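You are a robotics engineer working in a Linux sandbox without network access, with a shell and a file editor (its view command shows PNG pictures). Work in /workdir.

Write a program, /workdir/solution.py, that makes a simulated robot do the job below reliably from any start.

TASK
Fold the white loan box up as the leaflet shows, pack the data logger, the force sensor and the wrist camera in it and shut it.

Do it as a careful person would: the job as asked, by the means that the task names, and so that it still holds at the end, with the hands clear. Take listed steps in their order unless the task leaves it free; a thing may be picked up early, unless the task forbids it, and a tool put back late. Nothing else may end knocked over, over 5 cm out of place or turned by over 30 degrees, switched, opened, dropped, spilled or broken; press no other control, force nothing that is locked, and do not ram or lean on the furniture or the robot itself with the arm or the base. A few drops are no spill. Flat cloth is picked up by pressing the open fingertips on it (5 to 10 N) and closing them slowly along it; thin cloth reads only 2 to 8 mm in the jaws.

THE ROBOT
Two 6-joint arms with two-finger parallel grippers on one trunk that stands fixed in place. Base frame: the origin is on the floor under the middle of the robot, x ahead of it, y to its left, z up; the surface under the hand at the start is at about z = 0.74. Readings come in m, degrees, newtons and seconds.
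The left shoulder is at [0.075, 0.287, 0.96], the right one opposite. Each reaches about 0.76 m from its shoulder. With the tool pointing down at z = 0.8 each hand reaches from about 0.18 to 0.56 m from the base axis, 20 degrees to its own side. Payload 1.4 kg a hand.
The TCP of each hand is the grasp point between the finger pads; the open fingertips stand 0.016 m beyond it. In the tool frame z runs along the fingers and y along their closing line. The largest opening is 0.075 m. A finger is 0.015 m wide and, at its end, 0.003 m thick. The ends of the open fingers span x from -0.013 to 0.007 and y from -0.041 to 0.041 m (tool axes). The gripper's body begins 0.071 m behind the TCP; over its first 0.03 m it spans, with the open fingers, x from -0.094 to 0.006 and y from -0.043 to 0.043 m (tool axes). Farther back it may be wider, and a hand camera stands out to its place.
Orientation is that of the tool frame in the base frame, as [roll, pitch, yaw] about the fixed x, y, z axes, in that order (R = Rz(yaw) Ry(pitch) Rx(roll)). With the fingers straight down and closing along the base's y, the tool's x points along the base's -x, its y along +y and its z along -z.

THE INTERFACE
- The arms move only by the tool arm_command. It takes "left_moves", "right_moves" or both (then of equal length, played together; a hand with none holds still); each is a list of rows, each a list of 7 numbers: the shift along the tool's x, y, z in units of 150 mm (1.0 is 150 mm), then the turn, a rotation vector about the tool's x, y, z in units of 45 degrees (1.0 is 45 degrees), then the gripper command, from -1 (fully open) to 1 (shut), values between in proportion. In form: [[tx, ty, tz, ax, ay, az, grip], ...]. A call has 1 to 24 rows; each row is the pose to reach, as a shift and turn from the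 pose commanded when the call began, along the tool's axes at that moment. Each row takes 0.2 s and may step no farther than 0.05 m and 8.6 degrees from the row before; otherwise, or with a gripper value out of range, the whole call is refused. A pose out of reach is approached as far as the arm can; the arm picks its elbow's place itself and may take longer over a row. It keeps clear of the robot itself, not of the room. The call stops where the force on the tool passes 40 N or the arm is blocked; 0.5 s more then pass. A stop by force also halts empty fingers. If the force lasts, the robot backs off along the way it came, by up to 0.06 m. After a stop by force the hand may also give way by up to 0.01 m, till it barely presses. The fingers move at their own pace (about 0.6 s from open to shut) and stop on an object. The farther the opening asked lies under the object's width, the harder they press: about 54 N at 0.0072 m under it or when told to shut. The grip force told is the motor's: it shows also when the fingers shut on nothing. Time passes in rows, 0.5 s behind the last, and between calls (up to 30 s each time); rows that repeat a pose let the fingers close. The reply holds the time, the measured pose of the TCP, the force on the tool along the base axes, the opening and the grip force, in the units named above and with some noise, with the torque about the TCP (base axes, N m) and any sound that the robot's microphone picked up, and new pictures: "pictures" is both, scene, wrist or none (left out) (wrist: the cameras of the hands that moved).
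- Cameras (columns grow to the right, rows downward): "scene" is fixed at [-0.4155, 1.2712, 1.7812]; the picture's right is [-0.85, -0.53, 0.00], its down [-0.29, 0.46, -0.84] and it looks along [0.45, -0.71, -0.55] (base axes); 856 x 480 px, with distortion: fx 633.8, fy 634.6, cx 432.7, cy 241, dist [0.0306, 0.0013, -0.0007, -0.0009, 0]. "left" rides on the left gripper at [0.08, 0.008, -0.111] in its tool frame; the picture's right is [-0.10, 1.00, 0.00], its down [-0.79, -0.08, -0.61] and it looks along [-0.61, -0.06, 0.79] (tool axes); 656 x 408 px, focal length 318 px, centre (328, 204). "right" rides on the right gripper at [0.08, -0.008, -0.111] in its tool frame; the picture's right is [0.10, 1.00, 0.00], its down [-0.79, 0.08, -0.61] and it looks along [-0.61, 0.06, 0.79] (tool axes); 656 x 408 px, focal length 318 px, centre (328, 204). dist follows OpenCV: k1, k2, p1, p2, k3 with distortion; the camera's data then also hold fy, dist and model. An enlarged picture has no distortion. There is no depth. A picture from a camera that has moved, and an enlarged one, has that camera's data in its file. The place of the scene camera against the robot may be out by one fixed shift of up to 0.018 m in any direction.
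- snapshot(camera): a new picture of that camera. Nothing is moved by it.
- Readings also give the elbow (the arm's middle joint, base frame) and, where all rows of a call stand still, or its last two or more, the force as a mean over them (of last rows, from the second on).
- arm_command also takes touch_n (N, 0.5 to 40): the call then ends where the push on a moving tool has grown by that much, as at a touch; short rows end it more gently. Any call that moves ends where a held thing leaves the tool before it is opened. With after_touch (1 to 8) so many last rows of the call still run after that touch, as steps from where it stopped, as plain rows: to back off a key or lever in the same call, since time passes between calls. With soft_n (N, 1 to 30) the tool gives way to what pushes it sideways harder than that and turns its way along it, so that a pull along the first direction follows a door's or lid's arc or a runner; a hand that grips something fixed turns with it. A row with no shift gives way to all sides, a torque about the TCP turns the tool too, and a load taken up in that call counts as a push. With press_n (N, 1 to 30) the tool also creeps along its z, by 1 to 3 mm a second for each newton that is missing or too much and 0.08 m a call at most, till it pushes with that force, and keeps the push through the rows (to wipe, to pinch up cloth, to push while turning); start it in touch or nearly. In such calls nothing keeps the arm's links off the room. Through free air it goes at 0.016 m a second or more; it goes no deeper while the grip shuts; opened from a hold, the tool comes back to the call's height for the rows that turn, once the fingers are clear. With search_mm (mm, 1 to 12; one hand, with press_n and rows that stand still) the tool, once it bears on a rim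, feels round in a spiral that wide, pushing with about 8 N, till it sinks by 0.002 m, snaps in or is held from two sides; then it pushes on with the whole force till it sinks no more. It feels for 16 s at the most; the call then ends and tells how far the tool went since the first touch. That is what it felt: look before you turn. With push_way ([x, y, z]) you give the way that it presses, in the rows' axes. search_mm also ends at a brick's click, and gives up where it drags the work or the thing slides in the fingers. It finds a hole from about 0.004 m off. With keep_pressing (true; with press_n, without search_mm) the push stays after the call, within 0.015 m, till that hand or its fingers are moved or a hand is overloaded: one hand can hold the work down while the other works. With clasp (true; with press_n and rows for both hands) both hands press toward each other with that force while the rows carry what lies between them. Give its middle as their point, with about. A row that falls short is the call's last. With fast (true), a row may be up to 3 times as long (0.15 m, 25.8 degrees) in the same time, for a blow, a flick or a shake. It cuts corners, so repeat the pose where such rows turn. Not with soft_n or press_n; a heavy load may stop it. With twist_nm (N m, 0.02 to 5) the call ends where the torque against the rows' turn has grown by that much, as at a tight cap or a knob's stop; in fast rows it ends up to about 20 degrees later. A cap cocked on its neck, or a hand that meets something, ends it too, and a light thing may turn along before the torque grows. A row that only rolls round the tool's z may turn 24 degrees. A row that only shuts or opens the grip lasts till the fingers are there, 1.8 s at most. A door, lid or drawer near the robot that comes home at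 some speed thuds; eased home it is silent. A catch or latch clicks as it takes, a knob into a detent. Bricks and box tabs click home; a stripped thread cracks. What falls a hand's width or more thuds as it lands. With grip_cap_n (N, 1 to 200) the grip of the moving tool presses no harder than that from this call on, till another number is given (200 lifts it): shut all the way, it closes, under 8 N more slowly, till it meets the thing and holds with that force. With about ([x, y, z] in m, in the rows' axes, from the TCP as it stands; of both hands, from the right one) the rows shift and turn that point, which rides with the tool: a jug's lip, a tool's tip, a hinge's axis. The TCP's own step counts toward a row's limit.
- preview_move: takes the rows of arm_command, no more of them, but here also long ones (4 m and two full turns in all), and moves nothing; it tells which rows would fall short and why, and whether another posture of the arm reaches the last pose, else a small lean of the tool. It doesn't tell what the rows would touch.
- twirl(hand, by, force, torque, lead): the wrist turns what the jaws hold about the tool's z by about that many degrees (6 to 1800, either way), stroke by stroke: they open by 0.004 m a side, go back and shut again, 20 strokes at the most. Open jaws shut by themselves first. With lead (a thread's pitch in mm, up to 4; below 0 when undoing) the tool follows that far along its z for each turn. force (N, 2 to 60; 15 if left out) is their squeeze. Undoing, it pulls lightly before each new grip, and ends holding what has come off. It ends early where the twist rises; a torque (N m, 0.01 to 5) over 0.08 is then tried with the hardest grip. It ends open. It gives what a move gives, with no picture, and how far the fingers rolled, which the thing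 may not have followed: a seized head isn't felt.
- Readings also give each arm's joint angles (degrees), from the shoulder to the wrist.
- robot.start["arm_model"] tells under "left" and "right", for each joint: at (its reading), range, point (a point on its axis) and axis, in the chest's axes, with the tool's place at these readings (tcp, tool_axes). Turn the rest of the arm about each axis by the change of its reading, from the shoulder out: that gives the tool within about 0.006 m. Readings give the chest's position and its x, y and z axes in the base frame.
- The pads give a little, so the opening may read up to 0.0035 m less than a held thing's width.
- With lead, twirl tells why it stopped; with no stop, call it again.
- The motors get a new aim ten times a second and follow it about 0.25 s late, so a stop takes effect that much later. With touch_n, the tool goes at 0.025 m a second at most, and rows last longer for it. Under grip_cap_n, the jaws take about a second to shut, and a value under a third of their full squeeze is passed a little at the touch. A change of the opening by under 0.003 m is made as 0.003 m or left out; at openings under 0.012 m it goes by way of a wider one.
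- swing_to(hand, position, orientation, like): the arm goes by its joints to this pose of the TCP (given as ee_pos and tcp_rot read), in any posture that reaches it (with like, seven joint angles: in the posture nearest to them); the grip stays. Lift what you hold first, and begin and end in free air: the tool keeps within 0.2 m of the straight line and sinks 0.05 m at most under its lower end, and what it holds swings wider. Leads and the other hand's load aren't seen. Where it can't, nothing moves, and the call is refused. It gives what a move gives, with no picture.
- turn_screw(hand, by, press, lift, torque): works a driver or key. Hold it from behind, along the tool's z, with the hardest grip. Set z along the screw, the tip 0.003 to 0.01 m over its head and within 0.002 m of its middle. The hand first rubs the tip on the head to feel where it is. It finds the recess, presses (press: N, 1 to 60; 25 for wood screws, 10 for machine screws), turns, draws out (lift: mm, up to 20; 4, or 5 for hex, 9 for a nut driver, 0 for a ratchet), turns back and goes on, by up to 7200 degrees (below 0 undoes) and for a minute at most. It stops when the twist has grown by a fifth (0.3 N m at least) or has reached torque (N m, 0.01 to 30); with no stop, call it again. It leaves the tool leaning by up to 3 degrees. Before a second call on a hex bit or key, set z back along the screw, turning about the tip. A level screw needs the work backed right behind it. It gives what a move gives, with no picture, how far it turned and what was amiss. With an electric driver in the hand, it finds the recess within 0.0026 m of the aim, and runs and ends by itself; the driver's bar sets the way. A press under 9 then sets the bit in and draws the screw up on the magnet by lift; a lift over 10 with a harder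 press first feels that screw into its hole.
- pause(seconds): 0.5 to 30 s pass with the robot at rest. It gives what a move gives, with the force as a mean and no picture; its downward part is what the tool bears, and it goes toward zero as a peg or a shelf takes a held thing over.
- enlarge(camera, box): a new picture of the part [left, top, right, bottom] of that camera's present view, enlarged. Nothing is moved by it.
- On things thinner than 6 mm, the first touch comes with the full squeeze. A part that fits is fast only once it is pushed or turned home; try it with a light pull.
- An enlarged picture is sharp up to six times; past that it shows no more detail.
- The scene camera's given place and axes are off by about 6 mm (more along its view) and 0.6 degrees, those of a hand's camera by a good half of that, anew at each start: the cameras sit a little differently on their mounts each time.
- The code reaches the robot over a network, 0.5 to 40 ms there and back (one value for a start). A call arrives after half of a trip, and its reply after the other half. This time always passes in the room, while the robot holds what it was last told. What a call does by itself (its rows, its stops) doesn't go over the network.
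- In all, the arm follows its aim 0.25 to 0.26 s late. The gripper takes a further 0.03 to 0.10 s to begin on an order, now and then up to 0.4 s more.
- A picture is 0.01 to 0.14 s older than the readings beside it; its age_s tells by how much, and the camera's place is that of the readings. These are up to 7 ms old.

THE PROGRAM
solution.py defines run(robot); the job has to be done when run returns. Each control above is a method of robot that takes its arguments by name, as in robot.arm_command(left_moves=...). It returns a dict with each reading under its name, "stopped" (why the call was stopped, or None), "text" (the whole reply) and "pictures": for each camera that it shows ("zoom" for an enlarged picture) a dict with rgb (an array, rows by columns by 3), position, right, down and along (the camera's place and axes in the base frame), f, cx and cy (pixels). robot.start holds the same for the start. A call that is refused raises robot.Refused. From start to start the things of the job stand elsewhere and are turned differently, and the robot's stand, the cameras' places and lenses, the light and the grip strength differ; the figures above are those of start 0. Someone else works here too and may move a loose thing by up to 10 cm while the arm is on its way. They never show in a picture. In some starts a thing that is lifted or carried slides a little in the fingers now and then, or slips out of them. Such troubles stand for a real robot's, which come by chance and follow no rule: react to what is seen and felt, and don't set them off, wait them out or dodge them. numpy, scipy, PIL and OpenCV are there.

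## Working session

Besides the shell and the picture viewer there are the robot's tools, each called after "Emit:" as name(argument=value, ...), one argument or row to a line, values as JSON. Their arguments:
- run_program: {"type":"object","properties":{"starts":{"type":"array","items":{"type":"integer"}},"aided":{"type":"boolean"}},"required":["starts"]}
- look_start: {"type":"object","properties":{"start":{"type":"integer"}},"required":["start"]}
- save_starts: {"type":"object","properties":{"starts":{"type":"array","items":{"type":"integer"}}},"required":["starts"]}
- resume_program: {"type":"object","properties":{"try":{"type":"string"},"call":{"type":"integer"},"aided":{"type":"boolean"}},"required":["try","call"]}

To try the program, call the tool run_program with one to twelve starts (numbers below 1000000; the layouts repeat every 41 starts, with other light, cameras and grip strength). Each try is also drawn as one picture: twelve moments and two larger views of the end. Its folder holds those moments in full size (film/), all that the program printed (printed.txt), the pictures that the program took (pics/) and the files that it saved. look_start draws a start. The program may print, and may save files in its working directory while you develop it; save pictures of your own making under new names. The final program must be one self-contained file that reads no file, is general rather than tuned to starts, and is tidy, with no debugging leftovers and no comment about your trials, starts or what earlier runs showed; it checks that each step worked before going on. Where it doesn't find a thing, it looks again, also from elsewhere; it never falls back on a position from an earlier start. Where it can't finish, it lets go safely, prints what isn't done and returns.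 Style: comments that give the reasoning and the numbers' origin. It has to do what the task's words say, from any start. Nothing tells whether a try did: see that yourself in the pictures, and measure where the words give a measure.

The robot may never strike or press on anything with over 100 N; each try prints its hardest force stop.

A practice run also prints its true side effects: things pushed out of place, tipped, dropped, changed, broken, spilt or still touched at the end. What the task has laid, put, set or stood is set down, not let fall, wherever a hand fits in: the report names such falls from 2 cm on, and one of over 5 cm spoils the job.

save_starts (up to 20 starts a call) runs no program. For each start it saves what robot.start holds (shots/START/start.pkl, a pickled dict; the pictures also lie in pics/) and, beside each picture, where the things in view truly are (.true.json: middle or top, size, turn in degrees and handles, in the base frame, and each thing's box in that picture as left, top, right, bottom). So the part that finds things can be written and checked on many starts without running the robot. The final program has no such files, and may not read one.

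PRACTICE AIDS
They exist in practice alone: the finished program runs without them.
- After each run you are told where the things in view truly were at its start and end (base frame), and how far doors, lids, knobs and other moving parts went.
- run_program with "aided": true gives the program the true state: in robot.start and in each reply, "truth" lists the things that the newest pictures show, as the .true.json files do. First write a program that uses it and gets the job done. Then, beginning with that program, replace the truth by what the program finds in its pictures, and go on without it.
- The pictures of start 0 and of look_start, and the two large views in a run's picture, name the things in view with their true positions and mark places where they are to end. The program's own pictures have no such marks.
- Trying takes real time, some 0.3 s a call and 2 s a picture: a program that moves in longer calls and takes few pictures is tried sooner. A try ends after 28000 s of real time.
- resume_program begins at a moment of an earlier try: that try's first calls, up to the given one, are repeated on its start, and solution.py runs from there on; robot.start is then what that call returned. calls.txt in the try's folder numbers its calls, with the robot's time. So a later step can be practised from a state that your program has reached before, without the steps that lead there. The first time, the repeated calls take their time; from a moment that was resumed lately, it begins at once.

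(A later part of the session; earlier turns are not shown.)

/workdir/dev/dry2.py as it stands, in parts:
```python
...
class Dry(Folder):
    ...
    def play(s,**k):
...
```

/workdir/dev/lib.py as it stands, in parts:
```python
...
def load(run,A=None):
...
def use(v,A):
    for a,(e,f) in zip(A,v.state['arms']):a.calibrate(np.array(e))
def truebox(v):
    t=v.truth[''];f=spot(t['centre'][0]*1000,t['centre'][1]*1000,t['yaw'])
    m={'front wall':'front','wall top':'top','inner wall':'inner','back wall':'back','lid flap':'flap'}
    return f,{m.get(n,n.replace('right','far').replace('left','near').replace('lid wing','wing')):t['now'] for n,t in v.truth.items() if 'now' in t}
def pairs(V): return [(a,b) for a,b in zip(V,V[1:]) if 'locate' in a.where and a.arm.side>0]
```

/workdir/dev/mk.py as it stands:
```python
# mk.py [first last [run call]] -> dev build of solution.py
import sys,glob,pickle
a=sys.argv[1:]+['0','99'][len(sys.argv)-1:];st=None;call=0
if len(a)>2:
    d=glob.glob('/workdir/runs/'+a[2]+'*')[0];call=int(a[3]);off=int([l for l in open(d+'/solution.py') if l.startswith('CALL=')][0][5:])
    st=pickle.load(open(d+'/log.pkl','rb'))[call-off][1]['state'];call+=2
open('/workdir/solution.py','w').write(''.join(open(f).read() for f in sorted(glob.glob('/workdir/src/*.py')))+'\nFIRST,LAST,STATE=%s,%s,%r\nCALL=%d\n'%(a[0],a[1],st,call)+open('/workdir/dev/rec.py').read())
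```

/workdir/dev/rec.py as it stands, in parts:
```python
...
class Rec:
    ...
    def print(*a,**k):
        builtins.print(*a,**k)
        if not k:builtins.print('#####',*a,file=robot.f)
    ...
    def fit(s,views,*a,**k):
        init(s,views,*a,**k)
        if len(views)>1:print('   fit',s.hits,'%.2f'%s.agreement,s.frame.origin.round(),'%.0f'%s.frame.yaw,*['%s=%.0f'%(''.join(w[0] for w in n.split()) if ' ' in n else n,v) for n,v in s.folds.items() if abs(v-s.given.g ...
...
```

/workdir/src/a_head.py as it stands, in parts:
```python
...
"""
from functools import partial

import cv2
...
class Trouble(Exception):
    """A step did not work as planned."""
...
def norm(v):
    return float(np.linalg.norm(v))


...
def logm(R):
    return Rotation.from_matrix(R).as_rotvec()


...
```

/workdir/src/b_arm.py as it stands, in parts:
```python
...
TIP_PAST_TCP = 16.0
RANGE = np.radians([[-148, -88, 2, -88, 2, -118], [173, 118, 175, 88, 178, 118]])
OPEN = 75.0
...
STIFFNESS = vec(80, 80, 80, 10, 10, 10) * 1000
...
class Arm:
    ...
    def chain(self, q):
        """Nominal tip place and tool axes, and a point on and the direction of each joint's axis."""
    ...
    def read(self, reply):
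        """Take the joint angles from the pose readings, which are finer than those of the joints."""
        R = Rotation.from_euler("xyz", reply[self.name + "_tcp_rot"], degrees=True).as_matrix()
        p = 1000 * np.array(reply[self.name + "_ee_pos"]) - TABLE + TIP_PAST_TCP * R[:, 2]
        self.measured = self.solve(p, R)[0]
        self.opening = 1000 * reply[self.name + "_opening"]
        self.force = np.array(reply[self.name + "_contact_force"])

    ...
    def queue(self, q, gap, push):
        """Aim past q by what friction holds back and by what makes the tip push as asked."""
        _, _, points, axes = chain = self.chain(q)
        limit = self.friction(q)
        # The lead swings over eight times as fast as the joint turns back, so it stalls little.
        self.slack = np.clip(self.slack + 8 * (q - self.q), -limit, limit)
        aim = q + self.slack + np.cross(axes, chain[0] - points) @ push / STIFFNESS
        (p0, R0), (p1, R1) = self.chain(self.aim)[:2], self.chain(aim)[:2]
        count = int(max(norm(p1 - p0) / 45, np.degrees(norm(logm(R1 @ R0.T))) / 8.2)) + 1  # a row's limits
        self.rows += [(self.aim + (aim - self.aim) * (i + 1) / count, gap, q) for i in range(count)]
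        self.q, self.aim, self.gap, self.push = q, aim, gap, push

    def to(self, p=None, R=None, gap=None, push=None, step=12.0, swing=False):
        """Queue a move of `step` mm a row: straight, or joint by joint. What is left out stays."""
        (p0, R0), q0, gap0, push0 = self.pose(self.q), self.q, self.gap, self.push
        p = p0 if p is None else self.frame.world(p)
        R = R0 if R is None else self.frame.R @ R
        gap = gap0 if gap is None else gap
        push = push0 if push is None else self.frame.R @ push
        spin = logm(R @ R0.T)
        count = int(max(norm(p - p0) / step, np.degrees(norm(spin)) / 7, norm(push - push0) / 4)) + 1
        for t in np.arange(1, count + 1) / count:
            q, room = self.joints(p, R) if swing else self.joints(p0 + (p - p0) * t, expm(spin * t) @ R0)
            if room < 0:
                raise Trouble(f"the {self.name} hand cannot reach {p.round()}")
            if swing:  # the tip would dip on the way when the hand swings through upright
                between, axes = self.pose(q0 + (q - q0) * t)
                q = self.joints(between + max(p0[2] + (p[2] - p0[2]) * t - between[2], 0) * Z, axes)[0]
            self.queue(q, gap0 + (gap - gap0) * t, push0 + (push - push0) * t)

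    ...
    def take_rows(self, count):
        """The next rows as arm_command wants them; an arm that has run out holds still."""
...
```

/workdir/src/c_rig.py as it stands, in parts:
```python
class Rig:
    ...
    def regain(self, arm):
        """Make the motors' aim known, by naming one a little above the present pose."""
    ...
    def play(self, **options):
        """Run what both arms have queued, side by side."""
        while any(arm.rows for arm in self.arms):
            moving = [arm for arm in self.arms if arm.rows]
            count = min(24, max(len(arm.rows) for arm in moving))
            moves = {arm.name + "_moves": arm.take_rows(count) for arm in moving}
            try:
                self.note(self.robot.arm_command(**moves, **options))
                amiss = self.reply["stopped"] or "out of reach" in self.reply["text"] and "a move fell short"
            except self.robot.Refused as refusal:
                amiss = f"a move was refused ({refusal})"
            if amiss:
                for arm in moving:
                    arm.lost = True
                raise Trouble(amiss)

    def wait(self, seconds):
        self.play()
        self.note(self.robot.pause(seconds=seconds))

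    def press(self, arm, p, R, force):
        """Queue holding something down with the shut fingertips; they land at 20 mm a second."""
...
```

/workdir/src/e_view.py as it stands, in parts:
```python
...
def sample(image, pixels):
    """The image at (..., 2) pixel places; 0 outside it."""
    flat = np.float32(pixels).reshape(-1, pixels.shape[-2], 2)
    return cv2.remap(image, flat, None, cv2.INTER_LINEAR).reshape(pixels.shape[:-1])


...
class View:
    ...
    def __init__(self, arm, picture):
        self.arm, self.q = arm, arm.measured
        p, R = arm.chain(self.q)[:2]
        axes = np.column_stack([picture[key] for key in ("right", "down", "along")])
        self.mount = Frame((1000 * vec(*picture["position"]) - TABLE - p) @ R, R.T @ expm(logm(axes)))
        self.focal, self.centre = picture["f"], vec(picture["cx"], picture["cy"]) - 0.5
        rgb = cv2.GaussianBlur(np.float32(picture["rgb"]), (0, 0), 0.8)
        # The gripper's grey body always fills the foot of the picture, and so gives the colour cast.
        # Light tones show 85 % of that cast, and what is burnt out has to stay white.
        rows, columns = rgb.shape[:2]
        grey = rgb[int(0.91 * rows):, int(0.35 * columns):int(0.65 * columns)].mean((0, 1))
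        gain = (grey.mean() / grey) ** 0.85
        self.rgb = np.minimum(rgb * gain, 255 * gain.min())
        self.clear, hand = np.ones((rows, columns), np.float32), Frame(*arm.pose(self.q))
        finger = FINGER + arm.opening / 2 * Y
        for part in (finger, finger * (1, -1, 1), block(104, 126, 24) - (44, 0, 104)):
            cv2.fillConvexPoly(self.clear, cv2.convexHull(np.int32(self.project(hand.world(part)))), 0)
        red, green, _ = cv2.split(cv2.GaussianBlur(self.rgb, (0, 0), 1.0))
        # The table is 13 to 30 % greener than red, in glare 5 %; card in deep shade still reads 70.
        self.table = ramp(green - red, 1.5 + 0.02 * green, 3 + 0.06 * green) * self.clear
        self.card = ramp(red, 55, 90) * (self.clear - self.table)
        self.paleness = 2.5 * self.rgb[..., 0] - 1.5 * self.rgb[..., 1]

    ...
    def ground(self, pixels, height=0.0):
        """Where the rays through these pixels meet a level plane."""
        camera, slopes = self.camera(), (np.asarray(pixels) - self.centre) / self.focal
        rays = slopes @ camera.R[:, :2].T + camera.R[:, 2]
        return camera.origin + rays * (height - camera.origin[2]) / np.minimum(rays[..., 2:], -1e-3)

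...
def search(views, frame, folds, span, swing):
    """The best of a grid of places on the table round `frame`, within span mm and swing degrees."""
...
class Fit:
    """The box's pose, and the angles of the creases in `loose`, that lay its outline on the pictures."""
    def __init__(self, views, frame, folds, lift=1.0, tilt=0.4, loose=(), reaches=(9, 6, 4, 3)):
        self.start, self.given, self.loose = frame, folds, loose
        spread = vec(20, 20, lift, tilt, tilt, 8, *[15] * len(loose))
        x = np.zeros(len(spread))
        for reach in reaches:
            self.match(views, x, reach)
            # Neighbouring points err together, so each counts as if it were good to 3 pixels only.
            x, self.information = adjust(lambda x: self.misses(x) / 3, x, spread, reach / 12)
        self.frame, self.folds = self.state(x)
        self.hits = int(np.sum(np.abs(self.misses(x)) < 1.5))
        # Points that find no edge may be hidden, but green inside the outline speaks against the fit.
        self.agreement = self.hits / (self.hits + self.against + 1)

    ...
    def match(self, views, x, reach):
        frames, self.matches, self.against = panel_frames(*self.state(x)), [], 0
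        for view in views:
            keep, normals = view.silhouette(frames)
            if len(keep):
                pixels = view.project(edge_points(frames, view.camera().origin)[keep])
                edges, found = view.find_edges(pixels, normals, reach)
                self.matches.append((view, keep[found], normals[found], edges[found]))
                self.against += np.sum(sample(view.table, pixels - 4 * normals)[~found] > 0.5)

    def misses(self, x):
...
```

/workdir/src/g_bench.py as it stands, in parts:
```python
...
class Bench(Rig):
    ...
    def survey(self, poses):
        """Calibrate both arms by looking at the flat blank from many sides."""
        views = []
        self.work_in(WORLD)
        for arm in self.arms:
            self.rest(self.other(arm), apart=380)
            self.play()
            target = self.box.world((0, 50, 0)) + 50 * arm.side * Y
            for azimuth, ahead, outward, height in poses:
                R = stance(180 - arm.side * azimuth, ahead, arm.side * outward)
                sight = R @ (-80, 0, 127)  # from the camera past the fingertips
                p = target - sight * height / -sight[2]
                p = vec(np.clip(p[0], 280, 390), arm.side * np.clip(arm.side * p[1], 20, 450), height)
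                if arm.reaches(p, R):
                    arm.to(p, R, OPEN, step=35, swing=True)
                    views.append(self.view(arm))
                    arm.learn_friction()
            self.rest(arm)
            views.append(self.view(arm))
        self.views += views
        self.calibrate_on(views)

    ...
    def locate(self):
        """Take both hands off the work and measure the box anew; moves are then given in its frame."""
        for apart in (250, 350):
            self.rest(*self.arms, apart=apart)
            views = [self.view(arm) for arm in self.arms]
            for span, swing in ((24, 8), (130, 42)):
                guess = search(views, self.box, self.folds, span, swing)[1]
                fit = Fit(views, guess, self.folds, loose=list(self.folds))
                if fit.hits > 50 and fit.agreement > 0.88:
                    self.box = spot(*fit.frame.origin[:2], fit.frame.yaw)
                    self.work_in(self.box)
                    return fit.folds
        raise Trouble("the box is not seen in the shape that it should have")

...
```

```bash
cd /workdir; for s in 7 4; do n=$(grep -n fold_front runs/063_start$s/trace.txt | head -1 | cut -d: -f1); tail -n +$((n-1)) runs/063_start$s/trace.txt | head -14 | cut -c1-170; done; grep -n "def front" -A48 dev/p1.py | cut -c1-220
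```

```text
   fit 279 1.00 [369.  47.   0.] -1 ns=79 nfe=75
311 t532 fold_front/grip l[88 48 22] e[-4 0 0] F[0 1 2] o44.8 |[5 3 2] 0/0
312 t532 fold_front/grip l[89 46 23] e[1 -2 1] F[2 -1 0] o2.0 |[7 2 2] 0/0 rs=90
314 t535 work/fold_front l[88 49 62] e[-1 3 -6] F[1 1 -2] o2.0 |[6 2 29] 1/9 rs=80
315 t539 work/fold_front r[-1 -163 10] e[-1 0 0] F[1 -1 0] o0.0 |[5 2 30] 0/10
316 t542 work/fold_front l[87 48 19] e[-3 2 -4] F[1 0 18] o2.0 |[6 2 5] 0/2 fw=8 iw=3 rs=92 wt=4
317 t544 work/fold_front l[87 47 19] e[-3 1 -3] F[1 1 18] o2.0 r[1 -142 63] e[1 3 3] F[0 -2 -3] o0.0 |[6 2 5] 0/2 fw=38 iw=7 rfe=88 wt=8
318 t547 work/fold_front l[86 47 19] e[-3 1 -3] F[-2 3 16] o2.0 r[-1 -95 74] e[-1 5 4] F[-1 -2 1] o44.8 |[6 3 1] 0/0 fw=84 lfe=88 rs=89
319 t548 fold_front/insist l[86 45 20] e[-3 -1 -3] F[1 4 16] o2.0 r[-4 -75 71] e[-4 8 3] F[-1 -3 2] o44.8 |[6 3 1] 0/0 fw=91 iw=13 lfe=92 rfe=90 wt=16
320 t549 fold_front/insist l[86 46 19] e[-3 0 -3] F[0 3 16] o2.0 r[-5 -64 60] e[-5 7 1] F[-2 -2 6] o45.2 |[6 3 1] 0/0 lfe=95 wt=40
321 t550 fold_front/insist l[86 46 19] e[-3 0 -3] F[-2 2 17] o2.0 r[-4 -60 48] e[-4 6 1] F[-1 -4 8] o45.4 |[6 3 1] 0/0 lfe=98 ls=84 wt=62
322 t552 fold_front/insist l[86 46 19] e[-3 0 -3] F[-2 2 17] o2.0 r[-4 -60 36] e[-4 7 -1] F[-1 -4 7] o38.8 |[6 3 1] 0/0 lfe=94 ls=90 wt=94
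323 t554 work/fold_front r[-2 -66 21] e[-2 6 4] F[-1 -1 2] o25.8 |[6 3 2] 0/0 iw=52 lfe=92 wt=97 STOP stopped in row 5 (right hand): the held thing left the tool; the com
##### Could not roll the front wall: stopped in row 5 (right hand): the held thing left the tool; the commanded pose is now the measured one
   fit 292 1.00 [371.  64.  -0.] -0
275 t473 fold_front/grip l[86 50 17] e[-6 2 -5] F[0 0 2] o45.0 |[7 4 2] 0/0
276 t474 fold_front/grip l[87 48 19] e[-1 0 -3] F[3 -1 0] o2.1 |[7 4 2] 0/0 rs=89
278 t476 work/fold_front l[88 49 61] e[2 2 -2] F[0 0 -1] o2.1 |[9 2 33] 1/10 rs=80
279 t481 work/fold_front r[-2 -163 11] e[-2 0 1] F[0 1 0] o0.0 |[8 2 35] 1/10
280 t483 work/fold_front l[81 49 15] e[-5 2 -4] F[0 1 19] o2.1 |[4 3 4] 1/2 fw=8 iw=3 rs=90 wt=4
281 t486 work/fold_front l[82 48 15] e[-5 1 -4] F[-1 2 19] o2.1 r[2 -142 63] e[2 3 4] F[0 -2 -4] o0.0 |[4 3 5] 1/2 fw=38 iw=6 rfe=87 wt=8
282 t488 work/fold_front l[82 48 14] e[-5 1 -4] F[1 2 19] o2.1 r[-3 -95 75] e[-3 5 5] F[-1 -2 2] o44.6 |[4 3 2] 1/0 fw=85 lfe=89 rfe=89 rs=88
283 t489 fold_front/insist l[81 47 15] e[-6 -1 -4] F[-1 4 17] o2.1 r[-4 -74 74] e[-4 9 6] F[-2 -4 4] o44.6 |[4 3 1] 1/0 fw=91 iw=13 lfe=92 wt=17
284 t490 fold_front/insist l[81 48 15] e[-5 0 -4] F[0 4 19] o2.1 r[-4 -64 65] e[-4 7 6] F[-1 -4 8] o44.6 |[4 3 1] 1/0 lfe=94 wt=35
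285 t492 fold_front/insist l[81 48 15] e[-5 0 -4] F[0 2 20] o2.1 r[-4 -61 47] e[-4 5 0] F[0 -3 7] o45.2 |[4 3 1] 1/0 lfe=98 ls=84 rfe=92 wt=66
286 t493 fold_front/insist l[81 48 15] e[-5 0 -4] F[-1 3 20] o2.1 r[-3 -61 38] e[-3 7 1] F[-1 -4 6] o38.8 |[4 3 1] 1/0 iw=16 lfe=96 ls=90 wt=88
287 t495 work/fold_front r[-2 -67 21] e[-2 5 4] F[0 0 4] o26.4 |[4 3 2] 1/0 iw=58 lfe=91 rfe=90 wt=93 STOP stopped in row 5 (right hand): the held thing left the tool; th
##### Could not roll the front wall: stopped in row 5 (right hand): the held thing left the tool; the commanded pose is now the measured one
75:def front(b,L,R,u=15):
76-    S=stance(90,0,30);above(L,(92,48,0),S,45,80);L.to((92,48,22));b.play();L.to((88,48,22),gap=0);b.play();L.accept();p,S=here(L)
77-    L.to(p+45*Z,turn(X,-4)@S);b.play();b.say('lifted',L)
78-    def go(P,lam,g,F): R.to(vec(u,*P)-g/2*vec(0,*cs(lam)),stance(180,0,-lam),g,vec(0,*F),step=8)
79-    above(R,(u,-215,0),stance(180,0,-55),0,50);R.to((u,-215,10));R.to((u,-163,10));b.play()
80-    L.to(p,S);L.to(push=-14*Z);b.play();b.say('down',L,R)
81-    for t in range(15,91,5):
82-        c,s=cs(t);go((-81.5-86*c-4*s,1.5+86*s-4*c),55-t/18,np.interp(t,(60,90),(0,45)),(3*s,3*c))
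83-        if t%45==0:brace(b,R);b.play();b.say('wall %d'%t,R)
84-    for t in range(10,141,10):
85-        c,s=cs(t);P=vec(-81.5,50.7)+6.7*vec(*cs(90-t/2))+30*vec(s,c)+2.5*vec(-c,s);lam=np.interp(t,(0,70,90,135,160),(50,40,30,5,0))
86-        go(P,lam,(P[0]+86)/cs(lam)[0] if t>=70 else 46,(max(7*c,4),-8*s))
87-        if t%30==0:brace(b,R);b.play();shove(b,R,vec(0,max(c,0),-s)/norm((max(c,0),s)),14,4);b.say('roll %d %.0f'%(t,norm(R.push)),R)
88-    R.to((u,-72,9),stance(180),27,vec(0,3,-14),step=5);b.play();b.say('deep',R);shove(b,R,-Z,26,3);b.say('deep %.0f'%norm(R.push),R)
89-    R.to((u,-78,9),gap=0,push=-5*Z);b.play();b.say('squeezed %.1f'%R.opening,R);b.snap(R);b.wait(3)
90-    R.to(push=0*Z);brace(b,R);R.to(gap=35);b.play();b.say('open',R);L.to(push=0*Z);L.to(gap=40);rise(L,80);rise(R,80);b.play();b.snap(R);b.say('free')
91-def hold_front(b,R,lean,u=0):
92-    S=stance(180,lean);above(R,(u,-78,0),S,40,75);R.to((u,-78,18));b.play();R.to(gap=0);b.play();R.accept();b.say('front held %.1f'%R.opening,R);return here(R)
93-def wing(b,L,R,s,goal,over=56):
94-    p,S=hold_front(b,R,8 if s>0 else -28);low,rho,lean=(90,55,0) if s>0 else (124,40,-15);L.frame=R.frame=b.box=goal
95-    def B(t,P): return turn(Y,-s*t)@P+vec(.5*t,0,low*cs(t)[1]+min(t,8))
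96-    for t in np.linspace(8,rho,8): R.to(B(t,p),turn(Y,-s*t)@S,step=20)
97-    H=vec(s*82,222,1.5);G=stance(90,0,30);Q=turn(Y,lean);up=Q@Z;P=B(rho,H)-10*Z;above(L,P+55*up,Q@G,OPEN,P[2]+55);b.play();b.snap(L);b.say('rolled',R)
98-    print('wing at',b.where('right lid wing' if s>0 else 'left lid wing'),P)
99-    L.to(P+Q@(s*12,0,16));b.play();L.to(P+16*up,gap=0);b.play();b.say('gripped %.1f'%L.opening,L)
100-    for t in np.linspace(rho,0,12)[1:]: Q=turn(Y,lean*t/rho);R.to(B(t,p),turn(Y,-s*t)@S,step=40);L.to(B(t,H)+20*Q@Z,Q@G,step=40)
101-    b.play();b.say("down",L,R);R.to(gap=40);L.to(push=-4*Z);b.play();rise(R,75);b.play();L.accept();b.snap(L)
102-    overfold(b,L,s*X,over);letgo(b,L)
103-def seat(b,R):
104-    above(R,(0,-78,0),stance(180),30,60);R.to((0,-78,18));b.play();R.to(gap=7);b.play();R.accept();p=here(R)[0]
105-    R.to(p-18*Y,stance(180,0,18),push=-7*Z);b.play();b.say('tilt %.1f'%R.opening,R)
106-    R.to(push=0*Z);b.play();b.say('unload',R);R.to(gap=25);b.play();b.say('open',R);R.to(p+5*Z,stance(180),50);above(R,(0,-76,0),stance(260,0,-5),50,70);R.to(gap=0);b.play();b.look()
107-    R.to((0,-76,70));R.to((0,-76,52),step=4);R.to(push=-10*Z);b.play();b.say('top pressed',R);R.to(push=-22*Z);b.play();b.say('top pressed',R);rise(R,70);b.play();b.say('free');b.look()
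108-def flap(b,L,R,goal,over,top=75):
109-    p,S=hold_front(b,R,0);L.frame=R.frame=b.box=goal;E=vec(0,-83,0);rho=25;lean=35
110-    def B(t,P): return E+turn(X,t)@(P-E)+min(t,6)*Z
111-    for t in np.linspace(6,rho,5): R.to(B(t,p),turn(X,t)@S,step=20)
112-    H=vec(-35,283.9,1.5);G=stance(180,-20);Q=turn(X,-lean);up=Q@Z;P=B(rho-2,H);above(L,P+55*up,Q@G,OPEN,P[2]+45);b.play();b.snap(L);b.say('pitched',R)
113-    print('flap at',b.where('lid flap'),P)
114-    L.to(P+Q@(0,12,16));b.play();L.to(P+16*up,gap=0);b.play();b.say('gripped %.1f'%L.opening,L)
115-    for t in np.linspace(rho,0,12)[1:]: Q=turn(X,-lean*t/rho);R.to(B(t,p),turn(X,t)@S,step=40);L.to(B(t,H)+20*Q@Z,Q@G,step=40)
116-    L.to(push=-5*Z);b.play();b.say('down',L,R);L.accept();overfold(b,L,Y,over);r=here(L)[0][2]-1.5
117-    for t in np.linspace(0,top,16)[1:]: Q=turn(X,t*35/top);L.to(vec(-35,81.5,1.5)+202*vec(0,*cs(t))+r*Q@Z,Q@G,step=40)
118-    b.play();b.say('raised',L,R);b.wait(6);L.to(gap=OPEN);b.play();L.to(here(L)[0]+(0,0,35));b.play();b.say('let go',L);L.to((-60,330,240),stance(160,-20,25));b.play()
119-    R.to(gap=40);b.play();rise(R,80);b.play();b.say('free');b.look()
120-def pack(b,name,to):
121-    a=b.right;a.frame=WORLD;t=b.T[name];p=np.array(t['centre'])*1000-TABLE
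122-    R=stance(215+wrap(t['yaw']-215,{'data logger':180,'wrist camera':90,'force sensor':1}[name]))
123-    above(a,p,R,OPEN,80);a.to((p[0],p[1],5));b.play();a.to(gap=0);b.play(grip_cap_n=25);a.frame=b.box
```

```bash
cd /workdir; n=$(grep -n start_far_side runs/063_start7/trace.txt | head -1 | cut -d: -f1); m=$(grep -n fold_front runs/063_start7/trace.txt | head -1 | cut -d: -f1); sed -n "$((n+9)),${m}p" runs/063_start7/trace.txt | grep -v "slide_box/drag\|insist" | cut -c1-150; grep -h "fit\|overfold\|fold_ear |" runs/063_start4/trace.txt | tail -22 | cut -c1-120
```

```text
167 t235 start_far_side/bear l[-101 54 -5] e[-8 7 -6] F[0 -1 2] o75.0 |[5 3 2] 0/0
168 t236 start_far_side/bear l[-95 54 -4] e[6 0 1] F[-2 0 1] o75.0 |[5 3 2] 0/0
169 t239 fold_far_side/start_far_side l[-14 50 158] e[-8 8 -3] F[-7 0 3] o75.0 |[37 3 71] 2/50 bw=12 fw=3 ls=7 rfe=2 rs=49
170 t243 fold_far_side/start_far_side |[38 3 71] 2/50
171 t246 fold_far_side/start_far_side l[-66 36 41] e[25 -6 4] F[1 1 -1] o75.0 r[120 -54 62] e[5 1 2] F[0 0 0] o0.0 |[20 3 2] 0/0 bw=-1 fw=0 ls=1 rs=19
172 t249 locate/view |[20 3 2] 0/0
   fit 235 1.00 [386.  81.  -0.] 2 fs=18
177 t256 fold_far_side/raise_side r[-29 -53 1] e[-4 -3 -1] F[0 -2 23] o0.0 |[4 4 1] 0/0
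178 t261 fold_far_side/raise_side l[103 49 6] e[-2 -1 -1] F[0 -1 2] o75.0 |[4 4 1] 0/0
179 t262 fold_far_side/raise_side l[93 49 6] e[-5 -1 0] F[7 -1 0] o72.2 r[-26 -54 1] e[-1 -4 -1] F[-4 -2 23] o0.0 |[4 4 1] 0/0
183 t266 raise_side/grip l[81 52 33] e[-6 2 -2] F[0 -1 0] o2.0 |[2 5 2] 2/0 rs=89
185 t269 fold_far_side/raise_side l[84 52 34] e[3 0 1] F[1 0 1] o2.0 r[-23 -49 33] e[2 1 3] F[0 0 -2] o0.0 |[2 5 2] 1/0
186 t272 fold_far_side/raise_side r[1 -200 78] e[1 0 -2] F[2 0 -1] o0.0 |[1 5 2] 1/0
187 t275 raise_side/overfold l[55 53 22] e[-2 1 0] F[-2 1 6] o2.0 |[1 7 3] 1/1 bw=1 rbe=-5 rfe=-4 rs=139
188 t283 raise_side/overfold |[1 7 2] 1/1 rbe=-8 rfe=-8
189 t286 raise_side/release l[89 52 35] e[5 0 1] F[-3 1 1] o2.0 |[7 3 2] 1/0 rbe=-1 rfe=-1 rs=90
190 t287 raise_side/release l[82 53 34] e[-1 1 0] F[-4 0 1] o40.0 |[3 4 2] 1/0 rs=82
191 t288 work l[86 52 79] e[2 0 -1] F[1 -1 -1] o40.0 |[3 4 2] 1/0
192 t291 locate/view |[3 4 2] 1/0
   fit 220 1.00 [386.  82.  -1.] 3
201 t305 locate/view |[8 -16 2] -1/0
   fit 242 1.00 [390.  63.  -0.] 2 ns=2
206 t312 work/fold_near_side r[-115 -57 2] e[-3 -2 0] F[0 -1 22] o0.0 |[4 2 2] 0/0
207 t315 fold_near_side/grip l[87 50 31] e[-3 0 -1] F[0 0 0] o44.6 |[4 2 2] 0/0
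208 t316 fold_near_side/grip l[87 49 33] e[0 -1 1] F[3 -1 1] o2.0 |[5 2 2] 0/0 rs=90
210 t321 work/fold_near_side l[-23 54 167] e[4 5 0] F[2 -4 -1] o2.0 |[-37 7 84] 3/54 l=7 lfe=2 ls=37 rs=95
211 t328 work/fold_near_side |[-38 7 83] 3/54
212 t330 work/fold_near_side l[56 55 97] e[-1 6 -5] F[-1 1 0] o2.0 |[-5 7 36] 2/23 fw=2 ls=22 rs=91
213 t332 work/fold_near_side r[-109 -51 63] e[3 4 3] F[-1 0 -2] o0.0 |[-7 5 38] 1/22 l=1 ls=19
214 t334 fold_near_side/release l[91 50 33] e[4 1 0] F[-3 0 1] o2.0 |[9 0 2] 0/0
215 t335 fold_near_side/release l[87 51 32] e[0 2 -1] F[-4 0 1] o40.0 |[6 1 2] 0/0 rs=82
216 t338 locate/view |[6 1 2] 0/0
   fit 234 1.00 [393.  62.  -1.] 2 ns=19
221 t345 fold_near_side/raise_side r[21 -52 0] e[-4 -2 -2] F[0 0 22] o0.0 |[3 3 1] 0/0
222 t350 fold_near_side/raise_side l[-105 51 6] e[-1 1 -1] F[0 1 3] o75.0 |[3 3 1] 0/0
223 t351 fold_near_side/raise_side l[-96 50 7] e[2 0 1] F[-6 0 2] o71.2 r[18 -53 -1] e[-7 -3 -3] F[3 -1 23] o0.0 |[3 3 1] 0/0
232 t360 raise_side/grip l[-81 51 40] e[5 1 6] F[-4 6 1] o2.0 |[7 2 2] -1/1 bw=-1 ls=90
234 t362 fold_near_side/raise_side l[-83 51 40] e[-2 0 0] F[-1 0 1] o1.8 r[28 -49 31] e[3 1 1] F[0 0 -1] o0.0 |[7 2 2] -1/0
235 t365 fold_near_side/raise_side r[-1 -201 78] e[-1 -1 -2] F[2 0 0] o0.0 |[8 2 2] -1/0 ls=88
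236 t368 raise_side/overfold l[-43 49 28] e[10 -1 3] F[-1 1 6] o1.8 |[17 1 3] 0/1 bw=1 fw=0 lbe=-2 lfe=-2 ls=138
237 t376 raise_side/overfold |[16 1 4] -1/2 lbe=-5 lfe=-5
238 t379 raise_side/release l[-89 51 39] e[-6 0 -1] F[2 0 -1] o1.8 |[0 4 2] -1/0 lbe=-1 lfe=-1 ls=91
239 t380 raise_side/release l[-86 52 38] e[-2 1 -1] F[1 1 -1] o39.8 |[2 4 2] -1/0 ls=81
240 t382 work l[-83 52 79] e[1 2 -1] F[0 0 -2] o39.8 |[2 4 2] -1/0
241 t384 locate/view |[2 4 2] -1/0
   fit 291 1.00 [395.  63.  -1.] 1 fs=86 ns=84
250 t397 locate/view |[-21 -10 2] -1/0
   fit 276 1.00 [370.  49.   0.] -1
255 t404 fold_ear/grip l[0 162 1] e[0 2 -1] F[0 -1 13] o0.0 r[74 -118 27] e[-4 -1 -6] F[-3 -1 1] o55.2 |[4 3 2] 1/0
256 t404 fold_ear/grip r[68 -116 28] e[1 2 -5] F[4 3 -1] o2.0 |[7 1 3] 2/1 rfe=31 rs=89
258 t411 work/fold_ear r[52 -52 25] e F[1 2 -1] o2.0 |[7 1 3] 2/1 bw=-3 rfe=124
259 t412 work/fold_ear r[63 -40 25] e[-1 3 -3] F[2 3 2] o2.0 |[7 1 3] 2/1 l=3 rfe=144
260 t420 work/fold_ear |[7 1 3] 2/1
261 t424 fold_ear/release r[44 -77 24] e[-2 2 -4] F[-3 -2 0] o2.0 |[7 1 2] 2/0 bw=0 l=0 rfe=91
262 t424 fold_ear/release r[44 -77 25] e[-2 2 -3] F[-2 -1 1] o30.0 |[7 1 2] 2/0 rfe=86 rs=83
263 t426 work r[48 -76 75] e[2 2 0] F[1 0 0] o30.0 |[7 1 2] 2/0
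264 t429 locate/view |[7 1 2] 2/0
   fit 307 0.99 [373.  48.  -0.] 0 ns=86
269 t436 fold_ear/grip l[-1 162 0] e[-1 2 -2] F[0 2 14] o0.0 r[-79 -119 32] e[-1 -1 -1] F[0 -1 1] o56.2 |[4 2 2] 1/0
270 t437 fold_ear/grip r[-70 -118 31] e[-3 -1 -2] F[-3 -1 1] o2.0 |[0 0 3] -0/1 lfe=31 ls=90
272 t443 work/fold_ear r[-54 -53 30] e F[-3 -1 0] o2.0 |[0 0 2] -0/1 bw=-3 l=2 lfe=125
273 t445 work/fold_ear r[-65 -41 30] e[-4 3 -1] F[-2 1 -1] o2.0 |[0 0 3] -0/1 lfe=144
274 t452 work/fold_ear |[0 0 3] -0/1 lfe=146
275 t456 fold_ear/release r[-45 -79 31] e[0 3 -1] F[2 3 0] o2.0 |[0 0 2] -0/0 lfe=92
276 t457 fold_ear/release r[-46 -82 29] e[-1 0 -2] F[2 2 0] o30.0 |[0 0 2] -0/0 bw=-1 lfe=86 ls=81
277 t458 work r[-43 -82 74] e[1 0 -1] F[0 1 -2] o30.0 |[0 0 2] -0/0
278 t461 locate/view |[0 0 2] -0/0
   fit 288 1.00 [369.  46.  -0.] -1 ns=79 nfe=75
283 t468 fold_ear/grip l[77 115 33] e[-1 -3 0] F[0 1 0] o55.0 r[-2 -122 2] e[-2 -2 0] F[1 -3 18] o0.0 |[4 2 2] 1/0
284 t468 fold_ear/grip l[69 113 31] e[2 -4 -2] F[3 -2 0] o2.0 |[6 3 2] -0/0 l=0 rbe=29 rs=90
286 t475 work/fold_ear l[55 57 30] e F[-3 2 0] o2.0 |[6 3 2] -0/0 rbe=123
287 t476 work/fold_ear l[64 47 30] e[-1 2 -1] F[-3 1 0] o2.0 |[6 3 2] -0/0 rbe=143
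288 t484 work/fold_ear |[6 3 2] -0/0
289 t487 fold_ear/release l[48 76 31] e[0 -2 0] F[3 -1 1] o2.0 |[6 3 2] -0/0 rbe=90
290 t488 fold_ear/release l[48 77 31] e[-1 -1 0] F[1 0 -1] o30.0 |[6 3 2] -0/0 rbe=85 rs=83
291 t489 work l[50 78 73] e[1 0 -2] F[0 -1 -2] o30.0 |[6 3 2] -0/0
292 t493 locate/view |[5 3 2] -0/0
   fit 251 1.00 [371.  46.  -0.] -1 ns=79 nfe=75
297 t500 fold_ear/grip l[-80 119 33] e[-1 1 0] F[0 1 2] o54.8 r[-1 -123 2] e[-1 -3 0] F[1 -1 16] o0.0 |[3 3 2] 0/0
298 t501 fold_ear/grip l[-66 118 35] e[0 1 2] F[-1 -1 1] o2.0 |[3 3 3] 0/1 lbe=30 ls=89
300 t508 work/fold_ear l[-54 53 33] e F[-2 1 -1] o2.0 |[3 3 2] 0/0 fw=-2 lbe=124 wt=2
301 t509 work/fold_ear l[-63 41 32] e[-1 1 -2] F[2 -3 0] o2.0 |[3 3 3] 0/1 bw=1 lbe=144
302 t517 work/fold_ear |[3 3 3] 0/1
303 t520 fold_ear/release l[-43 79 32] e[0 0 -2] F[2 -2 0] o1.8 |[3 4 2] 0/0 fw=0 lbe=91
304 t521 fold_ear/release l[-43 79 32] e[0 0 -2] F[2 -1 0] o29.8 |[3 4 2] 0/0 lbe=85 ls=82
305 t522 work l[-43 78 73] e[0 0 -2] F[0 -1 -2] o29.8 |[3 4 2] 0/0
306 t526 locate/view |[3 4 2] 0/0
   fit 279 1.00 [369.  47.   0.] -1 ns=79 nfe=75
311 t532 fold_front/grip l[88 48 22] e[-4 0 0] F[0 1 2] o44.8 |[5 3 2] 0/0
   fit 290 1.00 [377.  65.  -0.] -0 fs=84
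224 t360 work/fold_ear |[6 2 3] 1/1
   fit 298 0.98 [378.  64.  -0.] 0 ns=89 ffe=78
238 t393 work/fold_ear |[2 1 2] -0/1
   fit 293 1.00 [374.  62.  -0.] -1 ns=84
252 t425 work/fold_ear |[6 4 2] 1/0
   fit 286 1.00 [373.  63.  -0.] -1 ns=85 ffe=78
266 t458 work/fold_ear |[4 5 3] 1/1
   fit 292 1.00 [371.  64.  -0.] -0
   fit 205 1.00 [367.  55.  -0.] -0 ffe=75 front=94
   fit 258 1.00 [366.  17.   0.] 0 nfe=76 front=95
   fit 244 1.00 [363.  45.  -0.] 0 fs=80
   fit 202 1.00 [362.  35.   0.] -0
   fit 218 1.00 [361.  25.   0.] -1 fs=80 front=92
   fit 210 1.00 [360.  22.   0.] -1
   fit 217 1.00 [359.  18.   0.] -1 front=93
   fit 235 1.00 [358.  12.   0.] -1 fs=80 front=93
   fit 228 1.00 [356.   8.   0.] -2 fs=79 front=94
   fit 218 1.00 [355.  10.   0.] -2 fs=79 front=93
   fit 214 1.00 [354.   2.   0.] -2 fs=79 front=94
   fit 236 1.00 [353.  -1.   0.] -3 front=94
   fit 232 1.00 [353.  -5.   0.] -3 front=96
```

```bash
cd /workdir; cat > dev/ed.py <<'E'
def ed(p,*pairs):
    import glob
    p=glob.glob('/workdir/src/'+p+'_*')[0] if len(p)==1 else '/workdir/'+p;s=open(p).read()
    for a,b in zip(pairs[::2],pairs[1::2]):
        assert s.count(a)==1,(s.count(a),a);s=s.replace(a,b)
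    open(p,'w').write(s)
E
python3 - <<'E'
exec(open('dev/ed.py').read())
ed('a','from functools import partial\n','import re\nfrom functools import partial\n')
ed('b','[173, 118, 175, 88, 178, 118]','[173, 118, 164, 88, 178, 118]',
'''        aim = q + self.slack + np.cross(axes, chain[0] - points) @ push / STIFFNESS
        (p0, R0), (p1, R1) = self.chain(self.aim)[:2], self.chain(aim)[:2]
        count = int(max(norm(p1 - p0) / 45, np.degrees(norm(logm(R1 @ R0.T))) / 8.2)) + 1  # a row's limits
        self.rows += [(self.aim + (aim - self.aim) * (i + 1) / count, gap, q) for i in range(count)]
        self.q, self.aim, self.gap, self.push = q, aim, gap, push
''','''        aim = np.clip(q + self.slack + np.cross(axes, chain[0] - points) @ push / STIFFNESS, *RANGE)
        self.rows += self.bridge(self.aim, aim, gap, q)
        self.q, self.aim, self.gap, self.push = q, aim, gap, push

    def bridge(self, start, aim, *rest):
        """Rows from one aim to the next, each within arm_command's 50 mm and 8.6 degrees."""
        (p0, R0), (p1, R1) = self.chain(start)[:2], self.chain(aim)[:2]
        count = int(max(norm(p1 - p0) / 45, np.degrees(norm(logm(R1 @ R0.T))) / 8.2)) + 1
        return [(start + (aim - start) * (i + 1) / count, *rest) for i in range(count)]

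    def resume(self, rows):
        """A stop has put the motors' aim to about where the arm is: go on from there with these rows."""
        self.sent = self.measured
        self.rows = self.bridge(self.sent, *rows[0]) + rows[1:]
''',
'            if room < 0:\n','            if room < -5:\n')
ed('c','''            moves = {arm.name + "_moves": arm.take_rows(count) for arm in moving}
''','''            queued = {arm: arm.rows for arm in moving}
            moves = {arm.name + "_moves": arm.take_rows(count) for arm in moving}
''','''                for arm in moving:
                    arm.lost = True
                raise Trouble(amiss)
''','''                for arm in moving:
                    arm.lost = True
                # Card that slides through half-open jaws counts as a slip, too. That is no reason to stop.
                slip = re.search(r"row (\\d+) \\((left|right) hand\\): the held thing left", amiss)
                if not slip or getattr(self, slip[2]).gap == 0:
                    raise Trouble(amiss)
                for arm, rows in queued.items():
                    arm.resume(rows[int(slip[1]):] or rows[-1:])
''')
ed('e','''        self.paleness = 2.5''','''        self.bare = 0, 0  # the stretch of x, if known, where nothing but the box is white
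        self.paleness = 2.5''',
'''                self.against += np.sum(sample(view.table, pixels - 4 * normals)[~found] > 0.5)
''','''                behind = view.ground(pixels + 7 * normals)[:, 0]
                stray = sample(view.card, pixels + 7 * normals) * (view.bare[0] < behind) * (behind < view.bare[1])
                self.against += np.sum((sample(view.table, pixels - 4 * normals) + stray)[~found] > 0.5)
''','but green inside the outline speaks against the fit.','but green inside the outline or card outside tells against it.')
ed('g','''            views = [self.view(arm) for arm in self.arms]
''','''            self.play()
            for arm in self.arms:
                if arm.lost:
                    self.regain(arm)
            views = [self.view(arm) for arm in self.arms]
            for view in views if self.folds else ():
                view.bare = self.near_edge + 15, self.leaflet - 15
''')
E
cat > dev/t9.py <<'E'
exec(open('/workdir/dev/lib.py').read())
for run in sys.argv[1:]:
    A,V=load(run);o=[]
    for P in pairs(V):
        use(P[0],A);st=P[0].state;fo=st['plain']['folds'];f,t=truebox(P[0])
        if not fo: continue
        for v in P:v.bare=st['plain']['near_edge']+15,st['plain']['leaflet']-15
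        F=Fit(P,search(P,f,fo,24,8)[1],fo,loose=list(fo));o.append('%d/%.2f%s'%(F.hits,F.agreement,'(fw%d)'%t['front'] if 'front' in fo else ''))
    print(run,*o)
E
python3 dev/t9.py 063_start7 063_start4; python3 dev/dry2.py 220,600,0,0,0; python3 dev/mk.py
```

```text
063_start7 227/1.00 217/1.00 234/1.00 219/1.00 240/1.00 234/1.00 287/0.99 306/0.99 304/0.99 266/1.00 251/1.00 284/1.00 200/0.88(fw40) 160/0.96(fw51) 186/0.93(fw50) 128/0.97(fw44) 104/0.94(fw51) 103/0.88(fw51) 94/0.83(fw51)
063_start4 347/1.00 342/1.00 296/1.00 306/1.00 294/1.00 299/0.98 294/1.00 290/1.00 302/1.00 196/0.88(fw39) 239/0.93(fw51) 216/0.74(fw28) 204/0.79(fw28) 210/0.75(fw19) 209/0.71(fw19) 224/0.75(fw19) 224/0.75(fw19) 211/0.73(fw19) 209/0.72(fw19) 218/0.76(fw19) 216/0.73(fw19) 231/0.76(fw19)
220,600,0,0,0
time 519.1999999999997
```

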